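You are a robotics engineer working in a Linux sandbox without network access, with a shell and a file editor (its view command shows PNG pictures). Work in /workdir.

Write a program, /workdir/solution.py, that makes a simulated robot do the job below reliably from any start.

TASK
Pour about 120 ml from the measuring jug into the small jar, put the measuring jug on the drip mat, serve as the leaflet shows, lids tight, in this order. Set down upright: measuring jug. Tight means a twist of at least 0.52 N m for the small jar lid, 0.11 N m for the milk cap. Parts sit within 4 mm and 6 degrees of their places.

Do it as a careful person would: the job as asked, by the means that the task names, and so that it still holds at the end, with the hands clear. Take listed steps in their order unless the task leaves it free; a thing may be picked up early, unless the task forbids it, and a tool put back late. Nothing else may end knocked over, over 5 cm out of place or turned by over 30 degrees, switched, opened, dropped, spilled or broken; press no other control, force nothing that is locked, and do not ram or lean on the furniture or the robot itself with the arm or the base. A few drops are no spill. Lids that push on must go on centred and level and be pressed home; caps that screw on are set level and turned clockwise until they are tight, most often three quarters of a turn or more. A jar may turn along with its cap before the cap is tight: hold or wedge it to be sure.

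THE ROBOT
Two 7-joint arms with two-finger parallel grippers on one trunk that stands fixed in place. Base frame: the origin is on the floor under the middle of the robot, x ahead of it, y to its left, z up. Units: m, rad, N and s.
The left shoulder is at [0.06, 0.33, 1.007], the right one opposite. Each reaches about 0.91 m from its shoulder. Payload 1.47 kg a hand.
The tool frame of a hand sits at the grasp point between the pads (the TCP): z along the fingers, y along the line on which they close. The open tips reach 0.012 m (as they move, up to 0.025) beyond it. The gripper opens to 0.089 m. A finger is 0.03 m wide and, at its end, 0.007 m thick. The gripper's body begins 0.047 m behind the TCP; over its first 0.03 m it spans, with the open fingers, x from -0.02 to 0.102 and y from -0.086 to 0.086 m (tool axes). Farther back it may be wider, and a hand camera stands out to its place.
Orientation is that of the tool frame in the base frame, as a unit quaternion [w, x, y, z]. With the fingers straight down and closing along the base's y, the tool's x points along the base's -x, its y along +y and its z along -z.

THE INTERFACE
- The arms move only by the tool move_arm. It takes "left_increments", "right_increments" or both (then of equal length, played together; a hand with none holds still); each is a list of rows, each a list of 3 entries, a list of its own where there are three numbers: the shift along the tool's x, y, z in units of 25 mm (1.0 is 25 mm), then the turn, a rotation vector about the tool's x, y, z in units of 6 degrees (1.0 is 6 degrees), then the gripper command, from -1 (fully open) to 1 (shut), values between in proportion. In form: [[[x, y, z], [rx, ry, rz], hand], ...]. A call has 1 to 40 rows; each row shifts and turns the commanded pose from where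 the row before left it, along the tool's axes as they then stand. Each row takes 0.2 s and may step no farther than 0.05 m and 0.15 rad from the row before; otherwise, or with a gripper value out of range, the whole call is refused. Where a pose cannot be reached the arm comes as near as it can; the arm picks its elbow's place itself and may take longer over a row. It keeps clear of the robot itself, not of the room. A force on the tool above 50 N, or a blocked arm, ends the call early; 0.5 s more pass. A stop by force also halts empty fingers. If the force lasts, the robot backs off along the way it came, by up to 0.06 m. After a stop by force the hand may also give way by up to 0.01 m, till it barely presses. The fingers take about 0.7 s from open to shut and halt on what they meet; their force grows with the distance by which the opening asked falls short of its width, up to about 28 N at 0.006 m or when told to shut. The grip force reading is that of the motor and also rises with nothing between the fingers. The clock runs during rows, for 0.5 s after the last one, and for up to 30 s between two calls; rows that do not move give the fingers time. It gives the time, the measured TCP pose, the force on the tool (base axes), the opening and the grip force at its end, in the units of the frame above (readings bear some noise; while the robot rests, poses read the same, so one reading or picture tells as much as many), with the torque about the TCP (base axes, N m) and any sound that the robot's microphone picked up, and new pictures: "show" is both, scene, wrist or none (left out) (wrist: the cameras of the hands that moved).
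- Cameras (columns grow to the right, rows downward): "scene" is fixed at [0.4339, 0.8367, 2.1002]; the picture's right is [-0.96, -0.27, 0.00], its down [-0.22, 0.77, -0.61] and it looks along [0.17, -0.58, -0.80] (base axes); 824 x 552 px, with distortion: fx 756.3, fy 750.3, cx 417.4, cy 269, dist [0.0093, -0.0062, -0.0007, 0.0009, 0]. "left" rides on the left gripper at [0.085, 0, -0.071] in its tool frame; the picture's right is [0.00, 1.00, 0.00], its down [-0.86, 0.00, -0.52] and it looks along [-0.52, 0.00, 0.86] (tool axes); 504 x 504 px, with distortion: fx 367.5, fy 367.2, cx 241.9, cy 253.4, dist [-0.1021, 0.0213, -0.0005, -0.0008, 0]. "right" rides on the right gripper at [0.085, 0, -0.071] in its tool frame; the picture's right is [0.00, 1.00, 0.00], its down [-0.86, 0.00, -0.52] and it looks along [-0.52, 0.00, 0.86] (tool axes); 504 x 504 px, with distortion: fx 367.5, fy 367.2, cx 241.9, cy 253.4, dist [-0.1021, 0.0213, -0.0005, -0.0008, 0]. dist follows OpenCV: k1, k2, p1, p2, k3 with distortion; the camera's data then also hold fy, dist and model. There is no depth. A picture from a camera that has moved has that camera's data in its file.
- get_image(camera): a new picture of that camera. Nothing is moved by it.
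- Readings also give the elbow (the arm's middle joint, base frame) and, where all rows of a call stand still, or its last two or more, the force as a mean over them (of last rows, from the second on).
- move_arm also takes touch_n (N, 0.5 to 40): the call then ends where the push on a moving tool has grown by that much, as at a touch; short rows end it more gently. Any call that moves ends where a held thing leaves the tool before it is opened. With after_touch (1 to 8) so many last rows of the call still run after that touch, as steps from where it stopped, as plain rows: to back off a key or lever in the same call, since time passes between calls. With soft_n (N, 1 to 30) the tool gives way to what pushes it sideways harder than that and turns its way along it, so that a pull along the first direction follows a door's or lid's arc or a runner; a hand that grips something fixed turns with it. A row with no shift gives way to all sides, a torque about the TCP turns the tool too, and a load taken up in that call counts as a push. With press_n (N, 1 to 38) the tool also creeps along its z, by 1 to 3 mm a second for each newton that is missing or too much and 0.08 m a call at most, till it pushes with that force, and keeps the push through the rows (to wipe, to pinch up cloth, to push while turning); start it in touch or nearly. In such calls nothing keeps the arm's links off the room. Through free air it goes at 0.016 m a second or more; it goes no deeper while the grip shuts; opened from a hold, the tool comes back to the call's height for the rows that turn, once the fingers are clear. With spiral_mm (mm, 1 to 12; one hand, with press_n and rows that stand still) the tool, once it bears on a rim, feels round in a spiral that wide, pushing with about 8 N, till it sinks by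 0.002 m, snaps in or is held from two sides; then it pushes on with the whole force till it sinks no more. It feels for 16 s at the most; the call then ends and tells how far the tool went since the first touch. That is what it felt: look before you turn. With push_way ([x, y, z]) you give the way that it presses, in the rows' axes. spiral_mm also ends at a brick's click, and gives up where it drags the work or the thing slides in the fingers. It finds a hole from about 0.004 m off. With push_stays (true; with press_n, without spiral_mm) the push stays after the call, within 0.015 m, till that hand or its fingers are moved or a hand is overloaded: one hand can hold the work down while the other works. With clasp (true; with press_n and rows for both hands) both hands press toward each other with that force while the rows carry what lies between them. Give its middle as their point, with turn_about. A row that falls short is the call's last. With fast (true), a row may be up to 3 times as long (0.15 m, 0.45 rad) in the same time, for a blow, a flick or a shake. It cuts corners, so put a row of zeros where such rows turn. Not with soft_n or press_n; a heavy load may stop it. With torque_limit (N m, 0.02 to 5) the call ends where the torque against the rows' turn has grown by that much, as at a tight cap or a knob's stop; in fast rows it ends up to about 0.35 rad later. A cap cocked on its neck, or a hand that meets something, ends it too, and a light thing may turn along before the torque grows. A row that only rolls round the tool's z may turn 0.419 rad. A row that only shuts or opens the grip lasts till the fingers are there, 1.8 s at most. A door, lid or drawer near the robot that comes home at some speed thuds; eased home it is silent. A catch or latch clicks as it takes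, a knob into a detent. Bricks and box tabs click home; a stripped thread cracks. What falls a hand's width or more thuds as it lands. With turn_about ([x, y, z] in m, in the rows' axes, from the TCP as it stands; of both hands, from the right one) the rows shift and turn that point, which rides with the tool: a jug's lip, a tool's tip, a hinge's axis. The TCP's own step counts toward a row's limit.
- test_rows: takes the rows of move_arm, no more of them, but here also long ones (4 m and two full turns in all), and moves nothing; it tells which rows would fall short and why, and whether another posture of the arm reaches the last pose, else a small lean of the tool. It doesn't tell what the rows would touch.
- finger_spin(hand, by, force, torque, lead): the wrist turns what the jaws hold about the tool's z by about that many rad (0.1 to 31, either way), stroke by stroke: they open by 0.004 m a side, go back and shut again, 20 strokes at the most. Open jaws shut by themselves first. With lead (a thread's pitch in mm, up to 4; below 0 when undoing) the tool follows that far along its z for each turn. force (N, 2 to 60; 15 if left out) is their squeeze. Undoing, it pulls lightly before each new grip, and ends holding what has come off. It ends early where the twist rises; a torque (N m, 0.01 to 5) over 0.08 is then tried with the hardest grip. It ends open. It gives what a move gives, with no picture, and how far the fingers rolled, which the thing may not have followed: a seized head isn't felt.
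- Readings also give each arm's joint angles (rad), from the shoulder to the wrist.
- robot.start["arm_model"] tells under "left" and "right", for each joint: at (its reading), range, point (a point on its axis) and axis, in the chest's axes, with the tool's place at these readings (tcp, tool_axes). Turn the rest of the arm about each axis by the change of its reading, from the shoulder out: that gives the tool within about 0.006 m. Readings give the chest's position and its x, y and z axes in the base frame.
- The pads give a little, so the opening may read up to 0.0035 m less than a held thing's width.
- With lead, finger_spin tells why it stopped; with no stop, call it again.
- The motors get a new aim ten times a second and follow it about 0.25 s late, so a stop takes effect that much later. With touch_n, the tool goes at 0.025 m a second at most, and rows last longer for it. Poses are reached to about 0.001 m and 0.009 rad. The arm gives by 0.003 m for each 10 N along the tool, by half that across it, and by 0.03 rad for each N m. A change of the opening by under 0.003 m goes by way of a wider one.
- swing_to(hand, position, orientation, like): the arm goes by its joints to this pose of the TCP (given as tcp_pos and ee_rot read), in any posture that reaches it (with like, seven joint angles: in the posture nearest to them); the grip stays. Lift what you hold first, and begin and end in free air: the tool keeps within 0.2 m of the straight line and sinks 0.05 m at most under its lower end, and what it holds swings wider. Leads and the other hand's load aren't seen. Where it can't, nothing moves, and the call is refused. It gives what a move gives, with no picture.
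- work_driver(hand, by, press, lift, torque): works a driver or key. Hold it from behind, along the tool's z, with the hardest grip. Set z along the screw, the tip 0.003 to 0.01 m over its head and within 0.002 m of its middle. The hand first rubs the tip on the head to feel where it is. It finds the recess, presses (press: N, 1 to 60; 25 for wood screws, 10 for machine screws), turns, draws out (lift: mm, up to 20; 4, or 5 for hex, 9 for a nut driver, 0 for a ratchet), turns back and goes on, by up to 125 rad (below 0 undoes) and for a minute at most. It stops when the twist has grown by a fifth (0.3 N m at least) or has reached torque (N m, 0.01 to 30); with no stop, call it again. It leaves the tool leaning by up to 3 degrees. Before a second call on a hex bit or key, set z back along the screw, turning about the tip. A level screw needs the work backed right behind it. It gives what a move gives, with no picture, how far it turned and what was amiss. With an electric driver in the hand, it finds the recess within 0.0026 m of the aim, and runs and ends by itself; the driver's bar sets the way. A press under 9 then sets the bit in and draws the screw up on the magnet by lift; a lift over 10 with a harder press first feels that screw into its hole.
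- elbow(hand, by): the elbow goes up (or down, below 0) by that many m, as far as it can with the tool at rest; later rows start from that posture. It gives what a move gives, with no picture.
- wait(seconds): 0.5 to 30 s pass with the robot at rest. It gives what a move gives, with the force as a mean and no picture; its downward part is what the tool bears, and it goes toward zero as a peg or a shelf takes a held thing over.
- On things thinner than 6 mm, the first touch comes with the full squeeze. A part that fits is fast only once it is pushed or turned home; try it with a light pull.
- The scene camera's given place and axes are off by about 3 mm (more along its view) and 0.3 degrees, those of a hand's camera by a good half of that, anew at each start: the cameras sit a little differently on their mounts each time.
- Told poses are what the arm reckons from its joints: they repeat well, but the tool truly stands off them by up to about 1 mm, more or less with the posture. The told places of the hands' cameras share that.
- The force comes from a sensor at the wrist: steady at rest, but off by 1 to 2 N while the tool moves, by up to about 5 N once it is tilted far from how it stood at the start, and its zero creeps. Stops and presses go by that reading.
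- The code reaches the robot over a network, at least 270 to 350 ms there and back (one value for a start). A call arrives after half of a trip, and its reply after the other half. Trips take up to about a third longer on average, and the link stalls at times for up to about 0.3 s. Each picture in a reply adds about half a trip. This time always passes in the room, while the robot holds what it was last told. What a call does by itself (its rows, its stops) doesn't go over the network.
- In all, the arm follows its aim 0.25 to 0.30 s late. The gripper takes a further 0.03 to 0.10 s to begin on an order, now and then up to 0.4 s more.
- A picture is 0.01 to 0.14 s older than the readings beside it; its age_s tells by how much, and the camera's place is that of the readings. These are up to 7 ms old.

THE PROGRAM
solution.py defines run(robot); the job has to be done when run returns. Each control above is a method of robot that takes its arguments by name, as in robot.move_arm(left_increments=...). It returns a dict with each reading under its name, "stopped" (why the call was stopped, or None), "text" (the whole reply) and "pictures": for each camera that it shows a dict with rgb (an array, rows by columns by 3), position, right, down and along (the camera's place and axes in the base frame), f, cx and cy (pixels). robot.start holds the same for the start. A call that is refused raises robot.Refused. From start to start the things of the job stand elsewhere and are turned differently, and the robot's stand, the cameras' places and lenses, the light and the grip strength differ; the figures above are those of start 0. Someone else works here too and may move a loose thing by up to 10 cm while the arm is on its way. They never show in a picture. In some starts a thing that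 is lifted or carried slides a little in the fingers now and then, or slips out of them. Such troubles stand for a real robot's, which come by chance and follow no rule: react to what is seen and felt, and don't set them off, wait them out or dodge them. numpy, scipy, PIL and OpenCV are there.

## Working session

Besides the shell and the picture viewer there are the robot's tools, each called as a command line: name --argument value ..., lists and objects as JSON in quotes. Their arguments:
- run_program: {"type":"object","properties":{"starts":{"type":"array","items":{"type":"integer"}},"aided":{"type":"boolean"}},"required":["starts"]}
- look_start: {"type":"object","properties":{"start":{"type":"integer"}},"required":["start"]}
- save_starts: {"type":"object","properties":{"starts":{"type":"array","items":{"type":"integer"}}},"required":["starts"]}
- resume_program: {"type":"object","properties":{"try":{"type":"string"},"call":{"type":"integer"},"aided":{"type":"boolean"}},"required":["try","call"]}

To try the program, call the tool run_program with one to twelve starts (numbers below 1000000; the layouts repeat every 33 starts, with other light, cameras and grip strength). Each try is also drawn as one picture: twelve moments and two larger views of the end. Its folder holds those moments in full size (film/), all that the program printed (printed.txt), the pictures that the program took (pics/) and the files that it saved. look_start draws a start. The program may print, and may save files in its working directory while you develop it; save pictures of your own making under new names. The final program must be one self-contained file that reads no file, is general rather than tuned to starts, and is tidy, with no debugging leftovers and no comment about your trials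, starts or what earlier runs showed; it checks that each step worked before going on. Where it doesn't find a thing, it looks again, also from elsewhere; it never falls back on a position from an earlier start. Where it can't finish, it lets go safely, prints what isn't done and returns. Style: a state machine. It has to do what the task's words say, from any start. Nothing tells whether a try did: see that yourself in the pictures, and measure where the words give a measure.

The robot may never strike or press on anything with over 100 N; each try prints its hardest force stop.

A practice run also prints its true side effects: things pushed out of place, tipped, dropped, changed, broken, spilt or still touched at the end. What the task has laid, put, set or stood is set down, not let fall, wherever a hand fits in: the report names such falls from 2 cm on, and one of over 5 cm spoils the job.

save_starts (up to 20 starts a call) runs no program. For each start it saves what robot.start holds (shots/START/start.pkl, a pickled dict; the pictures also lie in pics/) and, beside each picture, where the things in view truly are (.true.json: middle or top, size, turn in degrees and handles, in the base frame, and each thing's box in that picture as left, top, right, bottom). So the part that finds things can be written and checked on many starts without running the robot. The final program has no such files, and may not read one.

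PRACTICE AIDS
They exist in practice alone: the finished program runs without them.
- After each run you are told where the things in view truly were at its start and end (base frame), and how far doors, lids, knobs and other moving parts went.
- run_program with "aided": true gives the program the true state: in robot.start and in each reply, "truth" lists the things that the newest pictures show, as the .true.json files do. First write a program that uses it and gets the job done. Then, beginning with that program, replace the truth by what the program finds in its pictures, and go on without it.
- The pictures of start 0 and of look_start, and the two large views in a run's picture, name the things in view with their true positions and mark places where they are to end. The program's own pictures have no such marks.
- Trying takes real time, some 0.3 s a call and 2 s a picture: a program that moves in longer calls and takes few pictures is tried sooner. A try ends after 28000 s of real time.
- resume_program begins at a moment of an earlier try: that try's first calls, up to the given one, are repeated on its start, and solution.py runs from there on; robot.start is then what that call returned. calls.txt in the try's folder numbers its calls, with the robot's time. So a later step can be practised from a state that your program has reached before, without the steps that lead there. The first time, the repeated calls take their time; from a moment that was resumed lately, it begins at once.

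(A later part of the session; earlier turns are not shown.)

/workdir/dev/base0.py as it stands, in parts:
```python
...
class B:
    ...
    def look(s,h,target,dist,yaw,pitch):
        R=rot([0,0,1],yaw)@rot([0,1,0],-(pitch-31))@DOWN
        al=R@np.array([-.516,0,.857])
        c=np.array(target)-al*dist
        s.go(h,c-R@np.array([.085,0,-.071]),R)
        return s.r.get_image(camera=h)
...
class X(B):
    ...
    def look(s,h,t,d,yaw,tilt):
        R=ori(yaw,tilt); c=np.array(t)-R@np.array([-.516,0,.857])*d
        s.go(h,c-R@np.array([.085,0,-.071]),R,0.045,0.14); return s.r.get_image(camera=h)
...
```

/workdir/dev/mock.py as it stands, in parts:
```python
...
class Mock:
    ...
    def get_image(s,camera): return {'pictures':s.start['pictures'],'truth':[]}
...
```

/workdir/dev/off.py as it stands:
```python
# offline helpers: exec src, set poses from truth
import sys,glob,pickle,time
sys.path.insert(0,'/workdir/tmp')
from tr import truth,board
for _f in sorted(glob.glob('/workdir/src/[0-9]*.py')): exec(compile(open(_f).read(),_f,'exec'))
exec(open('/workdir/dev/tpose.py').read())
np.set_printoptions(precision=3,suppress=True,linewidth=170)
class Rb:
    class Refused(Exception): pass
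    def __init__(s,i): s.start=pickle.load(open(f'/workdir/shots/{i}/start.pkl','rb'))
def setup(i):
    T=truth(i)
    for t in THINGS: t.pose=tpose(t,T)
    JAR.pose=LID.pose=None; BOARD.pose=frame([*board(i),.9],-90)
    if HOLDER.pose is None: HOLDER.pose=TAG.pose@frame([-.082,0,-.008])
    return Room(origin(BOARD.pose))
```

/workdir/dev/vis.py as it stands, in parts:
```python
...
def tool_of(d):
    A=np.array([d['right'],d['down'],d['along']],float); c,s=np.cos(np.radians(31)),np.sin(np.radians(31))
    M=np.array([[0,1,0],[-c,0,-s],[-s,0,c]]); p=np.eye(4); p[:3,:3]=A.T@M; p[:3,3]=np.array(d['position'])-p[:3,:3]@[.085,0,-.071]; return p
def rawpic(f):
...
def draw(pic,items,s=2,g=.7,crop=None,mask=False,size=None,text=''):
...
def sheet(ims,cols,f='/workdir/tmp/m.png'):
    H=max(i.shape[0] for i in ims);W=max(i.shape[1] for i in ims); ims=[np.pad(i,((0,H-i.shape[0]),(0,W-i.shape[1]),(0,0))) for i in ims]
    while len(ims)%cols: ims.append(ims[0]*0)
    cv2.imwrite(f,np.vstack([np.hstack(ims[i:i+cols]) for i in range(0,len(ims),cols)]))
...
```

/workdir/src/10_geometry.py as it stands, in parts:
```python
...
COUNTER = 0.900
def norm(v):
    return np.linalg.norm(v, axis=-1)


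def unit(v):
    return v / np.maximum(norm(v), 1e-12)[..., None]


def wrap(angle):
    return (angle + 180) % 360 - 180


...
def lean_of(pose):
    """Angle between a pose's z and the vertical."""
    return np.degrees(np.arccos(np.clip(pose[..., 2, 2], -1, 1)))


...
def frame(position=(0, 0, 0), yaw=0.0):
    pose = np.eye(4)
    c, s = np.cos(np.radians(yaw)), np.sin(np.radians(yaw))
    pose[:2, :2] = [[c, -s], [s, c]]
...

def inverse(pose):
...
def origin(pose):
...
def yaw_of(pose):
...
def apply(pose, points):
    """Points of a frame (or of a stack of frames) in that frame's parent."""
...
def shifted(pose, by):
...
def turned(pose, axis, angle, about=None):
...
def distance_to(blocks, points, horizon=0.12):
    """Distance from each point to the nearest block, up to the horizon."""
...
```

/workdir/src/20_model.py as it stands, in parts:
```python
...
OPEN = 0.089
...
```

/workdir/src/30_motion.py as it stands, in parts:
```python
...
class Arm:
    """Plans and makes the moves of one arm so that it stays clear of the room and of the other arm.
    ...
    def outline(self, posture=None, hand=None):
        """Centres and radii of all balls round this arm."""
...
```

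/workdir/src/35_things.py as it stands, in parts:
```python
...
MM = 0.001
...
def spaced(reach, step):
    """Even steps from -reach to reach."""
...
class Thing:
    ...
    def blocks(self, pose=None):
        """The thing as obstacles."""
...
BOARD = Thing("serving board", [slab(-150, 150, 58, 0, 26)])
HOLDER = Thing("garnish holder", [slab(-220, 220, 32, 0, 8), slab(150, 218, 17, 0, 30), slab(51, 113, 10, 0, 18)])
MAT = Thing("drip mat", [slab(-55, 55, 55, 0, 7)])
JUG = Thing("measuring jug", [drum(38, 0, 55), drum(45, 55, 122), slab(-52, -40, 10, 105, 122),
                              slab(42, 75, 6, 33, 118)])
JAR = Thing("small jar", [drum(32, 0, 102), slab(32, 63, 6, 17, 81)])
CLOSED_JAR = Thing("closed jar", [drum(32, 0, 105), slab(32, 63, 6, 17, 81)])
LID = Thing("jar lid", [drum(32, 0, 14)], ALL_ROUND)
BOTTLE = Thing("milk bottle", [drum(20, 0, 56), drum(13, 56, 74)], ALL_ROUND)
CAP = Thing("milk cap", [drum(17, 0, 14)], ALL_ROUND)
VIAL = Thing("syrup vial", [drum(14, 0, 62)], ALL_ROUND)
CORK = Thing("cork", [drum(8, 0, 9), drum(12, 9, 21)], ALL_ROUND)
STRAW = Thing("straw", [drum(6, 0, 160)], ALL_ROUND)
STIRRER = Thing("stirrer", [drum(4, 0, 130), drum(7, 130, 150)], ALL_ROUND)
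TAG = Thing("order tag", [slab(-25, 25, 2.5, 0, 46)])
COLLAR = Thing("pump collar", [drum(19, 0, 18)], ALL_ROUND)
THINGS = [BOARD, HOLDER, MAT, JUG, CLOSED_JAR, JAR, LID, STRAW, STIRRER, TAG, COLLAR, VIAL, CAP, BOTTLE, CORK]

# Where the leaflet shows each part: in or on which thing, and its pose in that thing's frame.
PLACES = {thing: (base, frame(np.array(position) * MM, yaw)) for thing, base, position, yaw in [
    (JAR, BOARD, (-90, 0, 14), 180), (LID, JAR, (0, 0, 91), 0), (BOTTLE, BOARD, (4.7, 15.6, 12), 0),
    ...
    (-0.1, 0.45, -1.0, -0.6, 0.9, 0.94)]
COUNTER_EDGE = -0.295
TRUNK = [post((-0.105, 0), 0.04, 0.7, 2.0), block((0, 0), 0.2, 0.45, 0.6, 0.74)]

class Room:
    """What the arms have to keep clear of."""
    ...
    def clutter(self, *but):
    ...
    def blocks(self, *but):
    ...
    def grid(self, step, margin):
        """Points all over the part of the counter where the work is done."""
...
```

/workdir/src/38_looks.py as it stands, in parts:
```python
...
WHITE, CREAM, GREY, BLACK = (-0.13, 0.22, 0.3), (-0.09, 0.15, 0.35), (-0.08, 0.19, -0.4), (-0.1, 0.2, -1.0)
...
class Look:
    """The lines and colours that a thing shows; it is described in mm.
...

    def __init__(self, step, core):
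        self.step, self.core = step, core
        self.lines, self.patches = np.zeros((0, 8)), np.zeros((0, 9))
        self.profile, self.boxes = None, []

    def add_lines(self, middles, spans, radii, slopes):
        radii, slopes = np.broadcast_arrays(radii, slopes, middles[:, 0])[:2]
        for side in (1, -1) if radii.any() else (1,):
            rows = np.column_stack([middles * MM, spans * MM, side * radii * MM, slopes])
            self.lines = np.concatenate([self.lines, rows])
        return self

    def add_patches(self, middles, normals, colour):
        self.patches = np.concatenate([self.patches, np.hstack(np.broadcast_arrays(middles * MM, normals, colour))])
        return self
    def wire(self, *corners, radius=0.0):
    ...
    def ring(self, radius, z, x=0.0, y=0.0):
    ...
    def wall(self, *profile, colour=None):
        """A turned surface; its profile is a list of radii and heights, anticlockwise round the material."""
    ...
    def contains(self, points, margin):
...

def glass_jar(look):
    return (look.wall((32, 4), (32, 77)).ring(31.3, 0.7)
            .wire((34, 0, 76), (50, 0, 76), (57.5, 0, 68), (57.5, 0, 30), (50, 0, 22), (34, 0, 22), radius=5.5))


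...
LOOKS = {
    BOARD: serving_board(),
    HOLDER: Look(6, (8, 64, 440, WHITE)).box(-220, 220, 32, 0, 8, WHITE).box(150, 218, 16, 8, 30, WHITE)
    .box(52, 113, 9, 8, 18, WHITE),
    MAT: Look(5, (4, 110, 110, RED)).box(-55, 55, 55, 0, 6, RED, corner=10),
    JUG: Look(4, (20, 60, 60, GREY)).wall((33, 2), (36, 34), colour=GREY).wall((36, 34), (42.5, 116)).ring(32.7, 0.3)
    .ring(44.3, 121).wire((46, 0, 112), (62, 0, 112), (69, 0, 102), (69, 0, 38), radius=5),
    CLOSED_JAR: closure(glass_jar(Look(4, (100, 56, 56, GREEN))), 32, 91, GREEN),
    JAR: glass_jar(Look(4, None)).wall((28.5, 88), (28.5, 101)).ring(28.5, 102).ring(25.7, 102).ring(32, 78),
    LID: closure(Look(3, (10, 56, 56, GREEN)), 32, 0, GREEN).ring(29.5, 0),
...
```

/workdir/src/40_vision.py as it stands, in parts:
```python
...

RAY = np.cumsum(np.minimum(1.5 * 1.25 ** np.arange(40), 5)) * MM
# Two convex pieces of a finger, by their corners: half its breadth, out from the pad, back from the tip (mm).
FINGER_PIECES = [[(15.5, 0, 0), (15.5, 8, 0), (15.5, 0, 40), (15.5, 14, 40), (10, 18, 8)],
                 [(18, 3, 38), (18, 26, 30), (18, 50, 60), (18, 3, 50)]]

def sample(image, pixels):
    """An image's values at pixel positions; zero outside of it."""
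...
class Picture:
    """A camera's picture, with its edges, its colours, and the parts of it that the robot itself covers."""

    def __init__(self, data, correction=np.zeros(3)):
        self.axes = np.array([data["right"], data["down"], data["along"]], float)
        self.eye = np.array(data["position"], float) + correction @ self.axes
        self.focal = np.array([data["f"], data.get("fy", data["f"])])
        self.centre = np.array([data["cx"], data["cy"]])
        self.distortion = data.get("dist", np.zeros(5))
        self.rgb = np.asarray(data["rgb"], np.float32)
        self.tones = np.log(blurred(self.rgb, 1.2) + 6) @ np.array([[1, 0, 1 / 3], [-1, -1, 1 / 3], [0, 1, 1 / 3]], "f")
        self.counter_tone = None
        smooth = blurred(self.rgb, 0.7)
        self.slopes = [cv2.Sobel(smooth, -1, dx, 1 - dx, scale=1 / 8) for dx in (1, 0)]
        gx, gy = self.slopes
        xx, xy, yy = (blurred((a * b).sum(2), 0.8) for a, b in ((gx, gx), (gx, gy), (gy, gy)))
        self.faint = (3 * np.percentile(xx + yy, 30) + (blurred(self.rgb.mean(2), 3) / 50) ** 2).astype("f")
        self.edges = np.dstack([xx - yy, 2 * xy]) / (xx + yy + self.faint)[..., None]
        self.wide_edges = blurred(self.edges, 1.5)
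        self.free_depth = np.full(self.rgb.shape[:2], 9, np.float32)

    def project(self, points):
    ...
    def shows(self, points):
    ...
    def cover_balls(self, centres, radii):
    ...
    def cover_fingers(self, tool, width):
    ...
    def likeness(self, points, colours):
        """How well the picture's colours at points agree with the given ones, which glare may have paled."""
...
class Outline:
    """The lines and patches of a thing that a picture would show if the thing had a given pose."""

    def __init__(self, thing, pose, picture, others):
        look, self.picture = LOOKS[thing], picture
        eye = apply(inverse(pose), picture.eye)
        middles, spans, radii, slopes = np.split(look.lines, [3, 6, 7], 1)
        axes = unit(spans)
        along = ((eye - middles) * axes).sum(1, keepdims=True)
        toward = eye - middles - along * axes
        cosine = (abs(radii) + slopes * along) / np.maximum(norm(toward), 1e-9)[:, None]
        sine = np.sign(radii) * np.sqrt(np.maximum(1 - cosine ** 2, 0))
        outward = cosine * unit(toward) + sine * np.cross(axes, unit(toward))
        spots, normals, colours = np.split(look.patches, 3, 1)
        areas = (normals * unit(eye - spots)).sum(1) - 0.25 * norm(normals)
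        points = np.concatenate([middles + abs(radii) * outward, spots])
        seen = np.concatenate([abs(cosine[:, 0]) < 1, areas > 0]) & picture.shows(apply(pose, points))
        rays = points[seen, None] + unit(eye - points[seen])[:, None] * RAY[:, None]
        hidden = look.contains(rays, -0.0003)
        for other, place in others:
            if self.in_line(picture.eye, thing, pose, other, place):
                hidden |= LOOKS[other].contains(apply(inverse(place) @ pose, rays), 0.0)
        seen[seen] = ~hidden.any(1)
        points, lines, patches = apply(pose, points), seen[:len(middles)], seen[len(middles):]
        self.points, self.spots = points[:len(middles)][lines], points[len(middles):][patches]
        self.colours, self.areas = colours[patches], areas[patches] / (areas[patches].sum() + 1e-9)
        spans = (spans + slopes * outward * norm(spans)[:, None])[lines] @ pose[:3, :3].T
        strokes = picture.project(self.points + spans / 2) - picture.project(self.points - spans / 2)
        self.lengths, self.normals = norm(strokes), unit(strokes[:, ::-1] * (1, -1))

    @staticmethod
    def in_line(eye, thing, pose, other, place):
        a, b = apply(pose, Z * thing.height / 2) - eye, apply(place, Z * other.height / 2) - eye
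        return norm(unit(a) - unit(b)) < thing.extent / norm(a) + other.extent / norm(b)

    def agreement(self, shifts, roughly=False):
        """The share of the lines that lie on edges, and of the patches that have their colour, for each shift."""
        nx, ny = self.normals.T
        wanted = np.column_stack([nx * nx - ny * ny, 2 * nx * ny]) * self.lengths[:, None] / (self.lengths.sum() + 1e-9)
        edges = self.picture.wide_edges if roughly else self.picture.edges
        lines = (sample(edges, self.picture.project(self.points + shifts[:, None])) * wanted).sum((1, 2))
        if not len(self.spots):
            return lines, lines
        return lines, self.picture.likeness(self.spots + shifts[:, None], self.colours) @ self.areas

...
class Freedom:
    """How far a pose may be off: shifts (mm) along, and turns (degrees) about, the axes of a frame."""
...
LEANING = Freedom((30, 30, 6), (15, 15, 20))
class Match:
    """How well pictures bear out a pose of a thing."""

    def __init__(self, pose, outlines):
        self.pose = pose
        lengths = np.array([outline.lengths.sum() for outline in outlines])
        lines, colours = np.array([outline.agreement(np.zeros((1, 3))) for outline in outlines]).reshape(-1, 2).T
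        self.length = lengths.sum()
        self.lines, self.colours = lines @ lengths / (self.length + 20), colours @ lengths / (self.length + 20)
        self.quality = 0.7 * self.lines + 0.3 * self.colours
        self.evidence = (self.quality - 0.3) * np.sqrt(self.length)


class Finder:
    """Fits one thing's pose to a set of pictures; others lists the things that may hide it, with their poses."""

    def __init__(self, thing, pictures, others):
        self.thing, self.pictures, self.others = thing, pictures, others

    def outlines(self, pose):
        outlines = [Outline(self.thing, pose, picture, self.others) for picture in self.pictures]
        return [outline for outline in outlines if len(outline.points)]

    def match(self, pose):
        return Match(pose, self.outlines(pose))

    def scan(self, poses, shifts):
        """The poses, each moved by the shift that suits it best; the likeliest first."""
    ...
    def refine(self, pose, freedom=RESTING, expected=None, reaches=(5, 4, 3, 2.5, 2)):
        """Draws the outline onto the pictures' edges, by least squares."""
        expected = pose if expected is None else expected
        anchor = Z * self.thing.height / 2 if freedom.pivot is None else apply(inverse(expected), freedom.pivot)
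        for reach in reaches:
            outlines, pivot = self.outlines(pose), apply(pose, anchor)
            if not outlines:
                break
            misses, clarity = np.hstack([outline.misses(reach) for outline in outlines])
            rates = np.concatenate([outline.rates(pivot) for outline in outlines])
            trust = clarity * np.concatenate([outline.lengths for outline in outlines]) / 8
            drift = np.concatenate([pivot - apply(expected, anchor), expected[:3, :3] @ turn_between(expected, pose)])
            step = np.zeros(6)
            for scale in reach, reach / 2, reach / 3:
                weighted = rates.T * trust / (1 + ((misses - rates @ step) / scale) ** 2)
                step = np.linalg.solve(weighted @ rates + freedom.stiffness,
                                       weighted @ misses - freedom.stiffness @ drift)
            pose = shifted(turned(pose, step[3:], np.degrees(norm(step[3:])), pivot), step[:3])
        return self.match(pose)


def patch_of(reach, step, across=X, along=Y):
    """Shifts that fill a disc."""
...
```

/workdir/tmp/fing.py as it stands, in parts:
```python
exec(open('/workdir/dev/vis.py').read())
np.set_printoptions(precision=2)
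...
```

View /workdir/tmp/m.png

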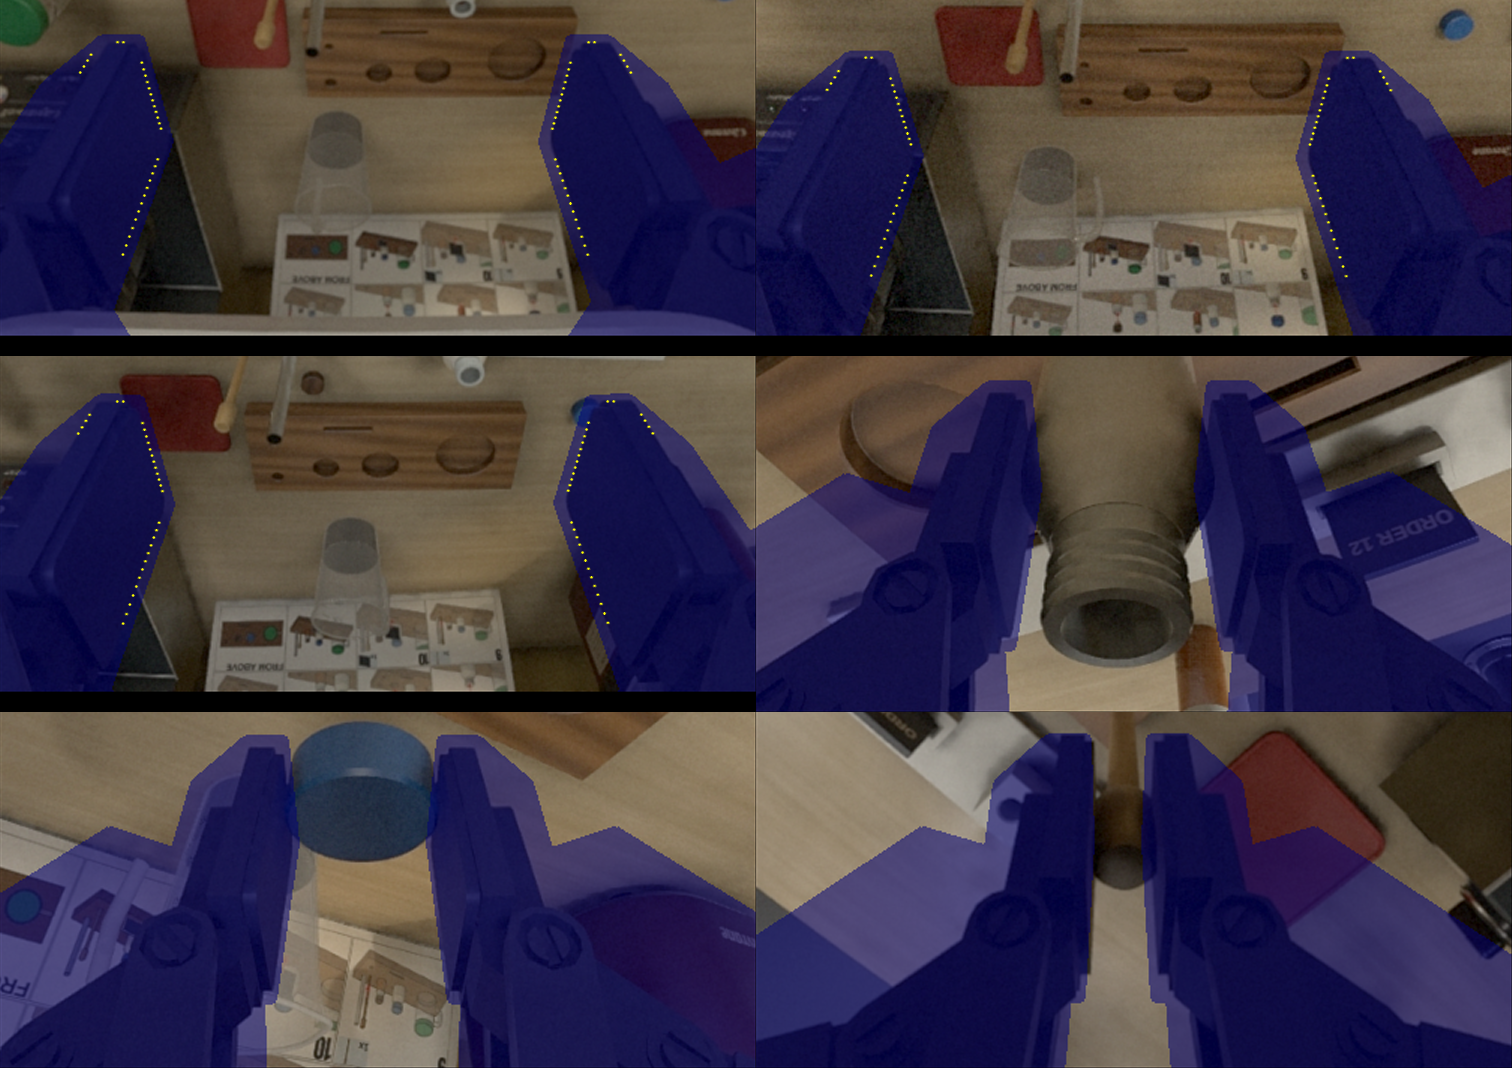

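```bash
cd /workdir && python3 - <<'EOF'
s=open('src/38_looks.py').read()
s=s.replace('''    def __init__(self, step, core):
        self.step, self.core = step, core
''','''    def __init__(self, step, core=None):
        self.step, self.core = step, core
        self.middle, self.extent = np.zeros(3), 0.0
''')
s=s.replace('''            self.lines = np.concatenate([self.lines, rows])
        return self
''','''            self.lines = np.concatenate([self.lines, rows])
        self.middle = (self.lines[:, :3].min(0) + self.lines[:, :3].max(0)) / 2
        self.extent = (norm(self.lines[:, :3] - self.middle) + self.lines[:, 6]).max()
        return self
''')
s=s.replace('''def glass_jar(look):
    return (look.wall((32, 4), (32, 77)).ring(31.3, 0.7)
            .wire((34, 0, 76), (50, 0, 76), (57.5, 0, 68), (57.5, 0, 30), (50, 0, 22), (34, 0, 22), radius=5.5))
''','''def jar_handle(look):
    return look.wire((36, 0, 76), (50, 0, 76), (57.5, 0, 68), (57.5, 0, 30), (50, 0, 22), (36, 0, 22), radius=5.5)


def jug_handle(look):
    return look.wire((46, 0, 112), (62, 0, 112), (69, 0, 102), (69, 0, 38), radius=5)


def glass_jar(look):
    return jar_handle(look).wall((32, 4), (32, 77)).ring(31.3, 0.7)
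''')
s=s.replace('''    JUG: Look(4, (20, 60, 60, GREY)).wall((33, 2), (36, 34), colour=GREY).wall((36, 34), (42.5, 116)).ring(32.7, 0.3)
    .ring(44.3, 121).wire((46, 0, 112), (62, 0, 112), (69, 0, 102), (69, 0, 38), radius=5),''','''    JUG: jug_handle(Look(4, (20, 60, 60, GREY))).wall((33, 2), (36, 34), colour=GREY).wall((36, 34), (42.5, 116))
    .ring(32.7, 0.3).ring(44.3, 121),''')
s=s.replace("Look(4, None)","Look(4)")
s+='''HANDLES = {JUG: jug_handle(Look(4)), JAR: jar_handle(Look(4)), CLOSED_JAR: jar_handle(Look(4))}
# The outline of the wide open fingers, in the tool frame.
FINGERS = Look(2)
for mirror, ends in itertools.product((1, -1), [
        ((9.75, 45.03, 11.97), (-12.25, 45.03, 11.97)), ((-15.36, 45, 7.5), (-15.44, 45, -17.5)),
        ((13.75, 47.5, 12.71), (13.75, 52, 12.71)), ((13.75, 53.36, 9.5), (13.75, 53.36, 2.5))]):
    FINGERS.wire(*np.array(ends) * (1, mirror, 1))
'''
open('src/38_looks.py','w').write(s)

s=open('src/40_vision.py').read()
s=s.replace('''(10, 18, 8)],
                 [(18, 3, 38), (18, 26, 30), (18, 50, 60), (18, 3, 50)]]''','''(8, 15, 9)],
                 [(18, 3, 38), (12, 21, 32), (14, 40, 62), (18, 3, 50)]]''')
s=s.replace('''    def __init__(self, data, correction=np.zeros(3)):
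        self.axes = np.array([data["right"], data["down"], data["along"]], float)
        self.eye = np.array(data["position"], float) + correction @ self.axes
''','''    def __init__(self, data, camera):
        self.axes, self.eye = camera[:3, :3].T, origin(camera)
''')
s=s.replace('''    def __init__(self, thing, pose, picture, others):
        look, self.picture = LOOKS[thing], picture
''','''    def __init__(self, look, pose, picture, others):
        self.picture = picture
''')
s=s.replace('''            if self.in_line(picture.eye, thing, pose, other, place):
                hidden |= LOOKS[other].contains(apply(inverse(place) @ pose, rays), 0.0)''','''            a, b = apply(pose, look.middle) - picture.eye, apply(place, other.middle) - picture.eye
            if len(rays) and norm(unit(a) - unit(b)) < look.extent / norm(a) + other.extent / norm(b):
                hidden |= other.contains(apply(inverse(place) @ pose, rays), 0.0)''')
a=s.index('    @staticmethod\n    def in_line'); b=s.index('    def agreement'); s=s[:a]+s[b:]
s=s.replace('''    """Fits one thing's pose to a set of pictures; others lists the things that may hide it, with their poses."""

    def __init__(self, thing, pictures, others):
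        self.thing, self.pictures, self.others = thing, pictures, others
''','''    """Fits the pose of one look to a set of pictures; others lists the looks and poses of what may hide it."""

    def __init__(self, look, pictures, others=()):
        self.look, self.pictures, self.others = look, pictures, others
''').replace("Outline(self.thing, pose","Outline(self.look, pose").replace("Z * self.thing.height / 2 if","self.look.middle if")
open('src/40_vision.py','w').write(s)
EOF
cat > src/42_eyes.py <<'EOF'


def camera_pose(data):
    pose = frame(data["position"])
    pose[:3, :3] = np.transpose([data["right"], data["down"], data["along"]])
    return pose


def floor_under(point, thing):
    """The height of what a thing would rest on at a point."""
    heights = [COUNTER]
    for flat, top in (MAT, MAT_FLOOR), (HOLDER, 0.008), (BOARD, BOARD.height):
        if thing not in FLAT and flat.pose is not None:
            if distance_to(flat.blocks()[:1], np.array([point[0], point[1], COUNTER + MM])) < 0:
                heights.append(COUNTER + top)
    return max(heights)


def stances(thing, point):
    """The poses in which a thing can rest at a point."""
    foot = np.array([point[0], point[1], floor_under(point, thing)])
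    if thing in FLAT:
        return [frame(foot, turn - 90) for turn in spaced(45 if thing is MAT else 15, 6 if thing is MAT else 1.5)]
    poses = [] if thing in (STRAW, STIRRER, TAG) else [frame(foot)]
    if thing in (LID, CAP, CORK):
        poses.append(turned(frame(foot + thing.height * Z), X, 180))
    if thing in (BOTTLE, VIAL, CAP, CORK, STRAW, STIRRER, TAG):
        lying = turned(frame(Z * (0.0025 if thing is TAG else thing.radius)), X, 90) @ frame(-Z * thing.height / 2)
        poses += [frame(foot, yaw) @ lying for yaw in range(0, 360, 15 if thing.height < 0.1 else 4)]
    return poses


class Eyes:
    """Takes pictures and finds things in them."""

    def __init__(self, robot, arms):
        self.robot, self.arms = robot, arms
        self.mounts = {arm: inverse(arm.pose) @ camera_pose(robot.start["pictures"][arm.name]) for arm in arms}
        self.mount_errors = {arm: [] for arm in arms}
        self.counter_tones = {arm: [] for arm in arms + [None]}
        self.room = None

    def shoot(self, arm=None):
        """A new picture by a hand's camera, or by the scene camera."""
        name = arm.name if arm else "scene"
        if arm:
            arm.settle()
        return self.develop(self.robot.get_image(camera=name)["pictures"][name], arm)

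    def develop(self, data, arm=None):
        picture = Picture(data, arm.pose @ self.mounts[arm] if arm else camera_pose(data))
        if arm:
            self.correct_mount(arm, picture)
        outlines = [other.outline() for other in self.arms if other is not arm]
        picture.cover_balls(*(np.concatenate(part) for part in zip(*outlines)))
        if arm:
            picture.cover_fingers(arm.pose, arm.width)
        self.balance(picture, self.counter_tones[arm])
        return picture

    def correct_mount(self, arm, picture):
        """Where the open fingers appear tells how the camera sits on its mount."""
        errors = self.mount_errors[arm]
        if arm.width > OPEN - 0.0007 and len(errors) < 5:
            finder = Finder(FINGERS, [picture])
            guesses = [shifted(arm.pose, picture.axes[2] * depth) for depth in spaced(0.004, 0.002)]
            guess = finder.scan(guesses, patch_of(0.006, 0.0007, *picture.axes[:2]))[0]
            match = finder.refine(guess, Freedom((3, 3, 3), (0.01, 0.01, 0.01)), arm.pose)
            if match.lines > 0.3:
                errors.append(origin(inverse(arm.pose) @ match.pose))
        if errors:
            picture.eye -= arm.pose[:3, :3] @ np.median(errors, 0)

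    def balance(self, picture, known):
        """Colours are judged against that of the bare counter."""
        room = self.room or Room(WORKSPACE)
        points = room.grid(0.02, 0.02).reshape(-1, 3)
        points = points[picture.shows(points) & (distance_to(room.clutter(), points) > 0.02)]
        if len(points) > 100 or not known:
            known.append(np.median(sample(picture.tones, picture.project(points)), 0))
        picture.counter_tone = np.median(known, 0)

    def finder(self, thing, pictures, look=None):
        poses = {other: other.pose for other in THINGS if other.pose is not None}
        poses.update({arm.held: arm.pose @ arm.hold for arm in self.arms if arm.held})
        return Finder(look or LOOKS[thing], pictures,
                      [(LOOKS[other], pose) for other, pose in poses.items() if other is not thing])

    def blobs(self, thing, pictures, near):
        """Points of the counter where the pictures show a thing's main colour, the clearest first."""
        room, step = self.room or Room(WORKSPACE), 0.004
        height, size_x, size_y, colour = LOOKS[thing].core
        points = room.grid(step, -0.02) + height * MM * Z
        seen = [picture.shows(points) for picture in pictures]
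        votes = sum(shown * picture.likeness(points, colour) for shown, picture in zip(seen, pictures))
        votes = (votes + 0.1) / (sum(seen) + 0.5)
        size = np.array([size_y, size_x]) * MM / step
        inner, outer = (cv2.blur(votes, tuple(np.ceil(span).astype(int).tolist())) for span in (size, size + 6))
        score = inner - 0.8 * outer
        if self.room:
            score[distance_to(room.clutter(thing), points) < 0] = 0
        if near is not None:
            score[norm((points - near)[..., :2]) > STRAY] = 0
        found, least = [], max(0.35 * score.max(), 0.02)
        while len(found) < 5 and score.max() > least:
            found.append(points.reshape(-1, 3)[np.argmax(score)])
            score[norm(points - found[-1]) < 0.035] = 0
        return found

    def find(self, thing, pictures, near=None):
        """Searches the counter, or the part of it round a point, for a thing; returns the best match or None."""
        matches = []
        for point in self.blobs(thing, pictures, near) if LOOKS[thing].core else near + patch_of(STRAY, 0.035):
            views = sorted((picture for picture in pictures if picture.shows(point + patch_of(0.02, 0.02)).any()
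                            or thing in FLAT), key=lambda picture: norm(picture.eye - point) / picture.focal[0])
            finder = self.finder(thing, views[:4])
            shifts = patch_of(0.04, 0.004) if thing.extent > 0.075 and LOOKS[thing].core else patch_of(0.025, 0.0025)
            for pose in finder.scan(stances(thing, point), shifts)[:3]:
                rise = floor_under(apply(pose, LOOKS[thing].middle), thing) - floor_under(point, thing)
                matches.append((finder.refine(shifted(pose, rise * Z)), finder))
            if max(match.quality for match, _ in matches) > CERTAIN:
                break
        if not matches:
            return None
        match, finder = max(matches, key=lambda entry: entry[0].evidence)
        if thing in HANDLES:
            match = finder.refine(self.find_handle(thing, match.pose, pictures).pose)
        elif thing not in FLAT:
            leaning = finder.refine(match.pose, LEANING, reaches=(7, 6, 5, 4, 3, 3, 2.5, 2))
            if leaning.quality > match.quality + 0.04 and abs(lean_of(leaning.pose) - lean_of(match.pose)) > 5:
                match = leaning
        return match

    def find_handle(self, thing, pose, pictures):
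        """The best match of a thing's handle among all the ways it could point."""
        finder = self.finder(thing, [picture for picture in pictures if picture.shows(origin(pose) + 0.06 * Z)],
                             HANDLES[thing])
        finder.others.append((LOOKS[thing], pose))
        return max((finder.match(pose @ frame(yaw=yaw)) for yaw in range(0, 360, 2)),
                   key=lambda match: (match.lines - 0.05) * np.sqrt(match.length))
EOF
python3 - <<'EOF'
s=open('/workdir/src/35_things.py').read()
s=s.replace("""VIAL, CAP, BOTTLE, CORK]
""","""VIAL, CAP, BOTTLE, CORK]
FLAT = (BOARD, HOLDER, MAT)
MAT_FLOOR = 0.004
""")
s=s.replace("COUNTER_EDGE = -0.295","COUNTER_EDGE = -0.295\nWORKSPACE = (0.65, 0.1)")
open('/workdir/src/35_things.py','w').write(s)
s=open('/workdir/src/40_vision.py').read()
s=s.replace("RAY = np","STRAY = 0.13\nCERTAIN, LIKELY = 0.62, 0.4\nRAY = np")
open('/workdir/src/40_vision.py','w').write(s)
EOF
cat > tmp/det.py <<'EOF'
exec(open('/workdir/dev/vis.py').read())
from collections import defaultdict
R=defaultdict(list); ims=[]
for i in eval(sys.argv[1]):
    setup(i); true={t:t.pose for t in THINGS}
    for t in THINGS: t.pose=None
    r=Rb(i); L,Rr=arms=[Arm(r,h,r.start) for h in('left','right')]; e=Eyes(r,arms); P=r.start['pictures']
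    pics=[e.develop(P['scene']),e.develop(P['left'],L),e.develop(P['right'],Rr)]
    for t in [BOARD,HOLDER,MAT,JUG,CLOSED_JAR,COLLAR,VIAL,CAP,BOTTLE,CORK]:
        t0=time.time(); m=e.find(t,pics); dt=time.time()-t0
        if m is None: print(i,t.name,'none',true[t] is not None); continue
        t.pose=m.pose
        if t is BOARD:
            e.room=Room(origin(m.pose)); e.counter_tones={a:[] for a in arms+[None]}
            for p,a in zip(pics,[None,L,Rr]): e.balance(p,e.counter_tones[a])
        if t is HOLDER:
            for o,u in(TAG,.082),(STRAW,.164),(STIRRER,.204): o.pose=m.pose@frame((u,0,.008))
        if true[t] is None: err=np.full(3,np.nan); dy=dl=np.nan
        else:
            err=(t.middle-apply(true[t],Z*t.height/2))*1000; dy=wrap(yaw_of(m.pose)-yaw_of(true[t])) if len(t.turns)==1 else 0; dl=lean_of(m.pose)-lean_of(true[t])
        bad=not(norm(err)<5 and abs(dy)<8 and abs(dl)<5)
        if bad:
            print(i,t.name,err.round(1),f'dyaw {dy:.0f} lean {lean_of(m.pose):.0f} dl {dl:.0f} q {m.lines:.2f} {m.colours:.2f} len {m.length:.0f}')
            if true[t] is not None:
                o=max(e.finder(t,pics).outlines(m.pose),key=lambda o:o.lengths.sum()); ims.append(draw(o.picture,[o],crop=True,size=185,text=f'{i} {t.name}'))
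            if m.quality<LIKELY: t.pose=None
        else: R[t.name].append([*err,dy,m.lines,m.colours,m.quality,dt])
np.set_printoptions(precision=2)
for k,v in R.items(): v=np.array(v); print(f'{k:15}',len(v),'mean',v[:,:4].mean(0),'sd',v[:,:4].std(0),'min',v[:,4:7].min(0),'med',np.median(v[:,4:],0))
if ims: sheet(ims[:40],8)
EOF
time python3 tmp/det.py "range(12)"
```

```text
0 drip mat [-3.2  3.8  0.4] dyaw -178 lean 0 dl 0 q 0.57 0.70 len 364
0 closed jar [-1.3  1.7 -0.1] dyaw -142 lean 0 dl 0 q 0.54 0.76 len 725
0 pump collar [nan nan nan] dyaw nan lean 0 dl nan q 0.56 0.76 len 421
0 cork [ 0.1 -6.5  0.5] dyaw 0 lean 0 dl 0 q 0.66 0.65 len 77
1 closed jar [-1.2  1.3 -0. ] dyaw -59 lean 0 dl 0 q 0.48 0.72 len 730
1 milk cap [-3.7  1.1 -8. ] dyaw 0 lean 180 dl 180 q 0.67 0.53 len 278
1 cork [-1.5  1.2 -3.6] dyaw 0 lean 11 dl 11 q 0.59 0.73 len 193
2 syrup vial [177.5 126.3   9. ] dyaw 0 lean 90 dl 90 q 0.17 0.59 len 285
2 milk cap [nan nan nan] dyaw nan lean 90 dl nan q 0.48 0.05 len 77
2 milk bottle [ -31.9 -240.6  -17.1] dyaw 0 lean 90 dl 90 q 0.43 0.81 len 476
3 drip mat [-3.2  0.1  0.4] dyaw 90 lean 0 dl 0 q 0.83 0.79 len 451
3 syrup vial [ -3.5   0.4 -10.7] dyaw 0 lean 73 dl 27 q 0.35 0.64 len 280
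3 milk cap [-4.1  2.1 -0.3] dyaw 0 lean 162 dl 162 q 0.83 0.83 len 182
3 cork [ 0.4  1.  -1.1] dyaw 0 lean 11 dl 11 q 0.77 0.60 len 277
4 drip mat [-2.9 -1.1  0.5] dyaw 90 lean 0 dl 0 q 0.77 0.84 len 510
4 closed jar [-2.4 -1.1 -0.1] dyaw 88 lean 0 dl 0 q 0.49 0.79 len 712
4 syrup vial [ 4.8  1.1 -8. ] dyaw 0 lean 0 dl 0 q 0.46 0.49 len 391
5 drip mat [-4.3 -3.2  0.5] dyaw 179 lean 0 dl 0 q 0.84 0.90 len 463
5 closed jar [-1.4 -0.5 -0.1] dyaw 175 lean 0 dl 0 q 0.59 0.88 len 600
5 cork [-245.3 -270.1    0.5] dyaw 0 lean 180 dl -0 q 0.16 0.75 len 150
6 closed jar [-2.3 -0.2 -0.2] dyaw -86 lean 0 dl 0 q 0.51 0.89 len 872
6 milk cap [ 0.3 -0.5 -1.7] dyaw 0 lean 160 dl 134 q 0.78 0.58 len 341
6 milk bottle [-103.1 -453.1    8. ] dyaw 0 lean 90 dl 0 q 0.35 0.79 len 487
6 cork [ 0.5 -1.5 -0.6] dyaw 0 lean 15 dl 15 q 0.71 0.61 len 249
7 drip mat [-1.4 -0.1  0.4] dyaw -90 lean 0 dl 0 q 0.69 0.87 len 516
7 measuring jug [ 5.3 25.3  0. ] dyaw -1 lean 0 dl 0 q 0.31 0.69 len 615
8 closed jar [-1.7 -1.6 -0.1] dyaw -137 lean 0 dl 0 q 0.49 0.74 len 791
8 pump collar [ 2.6 -0.6 -7.2] dyaw 0 lean 6 dl 6 q 0.70 0.79 len 443
8 syrup vial [ 171.3 -138.5    1. ] dyaw 0 lean 90 dl 90 q 0.13 0.53 len 307
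8 milk cap [ 0.4  2.2 -0.1] dyaw 0 lean 180 dl 180 q 0.81 0.77 len 356
8 milk bottle [  2.9 -62.3 -17. ] dyaw 0 lean 90 dl 90 q 0.38 0.55 len 351
9 closed jar [-0.   0.3 -0. ] dyaw -92 lean 0 dl 0 q 0.63 0.87 len 736
9 syrup vial [  97.  -292.7    9. ] dyaw 0 lean 90 dl 90 q 0.07 0.52 len 336
9 milk cap [-1.8 -0.8 -0. ] dyaw 0 lean 180 dl 180 q 0.79 0.59 len 486
10 drip mat [-1.1 -0.3  0.7] dyaw 180 lean 0 dl 0 q 0.84 0.80 len 562
10 measuring jug [ 5.3 -2.9  0. ] dyaw -1 lean 0 dl 0 q 0.46 0.69 len 772
10 closed jar [-0.1  0.7 -0.1] dyaw 132 lean 0 dl 0 q 0.53 0.79 len 722
10 milk cap [ 0.4 -5.8 -0. ] dyaw 0 lean 180 dl 180 q 0.77 0.44 len 148
11 closed jar [-1.9 -0.4 -0.1] dyaw -10 lean 0 dl 0 q 0.59 0.74 len 1294
11 milk cap [ 0.2 -0.5 -0.1] dyaw 0 lean 180 dl 180 q 0.68 0.78 len 335
serving board   12 mean [-2.17 -0.61 -0.18  0.12] sd [1.11 1.06 0.17 0.32] min [0.54 0.84 0.63] med [0.64 0.87 0.71 0.65]
garnish holder  12 mean [-2.02 -0.61 -0.21 -0.16] sd [0.93 0.92 0.18 0.3 ] min [0.63 0.7  0.67] med [0.71 0.76 0.72 0.55]
measuring jug   10 mean [ 1.65 -0.01 -0.02  1.06] sd [2.24 0.87 0.14 1.82] min [0.37 0.62 0.44] med [0.44 0.76 0.54 0.58]
syrup vial      7 mean [-1.32 -0.46  0.01  0.  ] sd [1.3  1.11 0.06 0.  ] min [0.48 0.34 0.48] med [0.6  0.56 0.59 2.1 ]
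milk cap        4 mean [-1.38 -1.5   0.02  0.  ] sd [0.49 0.96 0.04 0.  ] min [0.66 0.7  0.7 ] med [0.71 0.77 0.71 0.43]
milk bottle     9 mean [-1.23 -0.36 -0.    0.  ] sd [1.5  1.02 0.05 0.  ] min [0.53 0.61 0.59] med [0.63 0.74 0.67 1.09]
drip mat        6 mean [-2.64  0.23  0.44  0.69] sd [1.16 1.08 0.07 1.62] min [0.76 0.79 0.77] med [0.81 0.82 0.82 0.29]
pump collar     10 mean [-1.53 -0.4  -0.01  0.  ] sd [0.41 0.71 0.05 0.  ] min [0.6  0.81 0.66] med [0.7  0.85 0.74 0.15]
closed jar      3 mean [-0.59  0.21 -0.17 -1.25] sd [0.49 0.36 0.11 1.72] min [0.48 0.83 0.59] med [0.57 0.85 0.65 0.33]
cork            7 mean [-0.58  0.18  0.5   0.  ] sd [1.05 1.74 0.02 0.  ] min [0.49 0.45 0.52] med [0.67 0.65 0.65 0.42]
real	1m29.810s
user	1m29.866s
sys	0m0.276s
```

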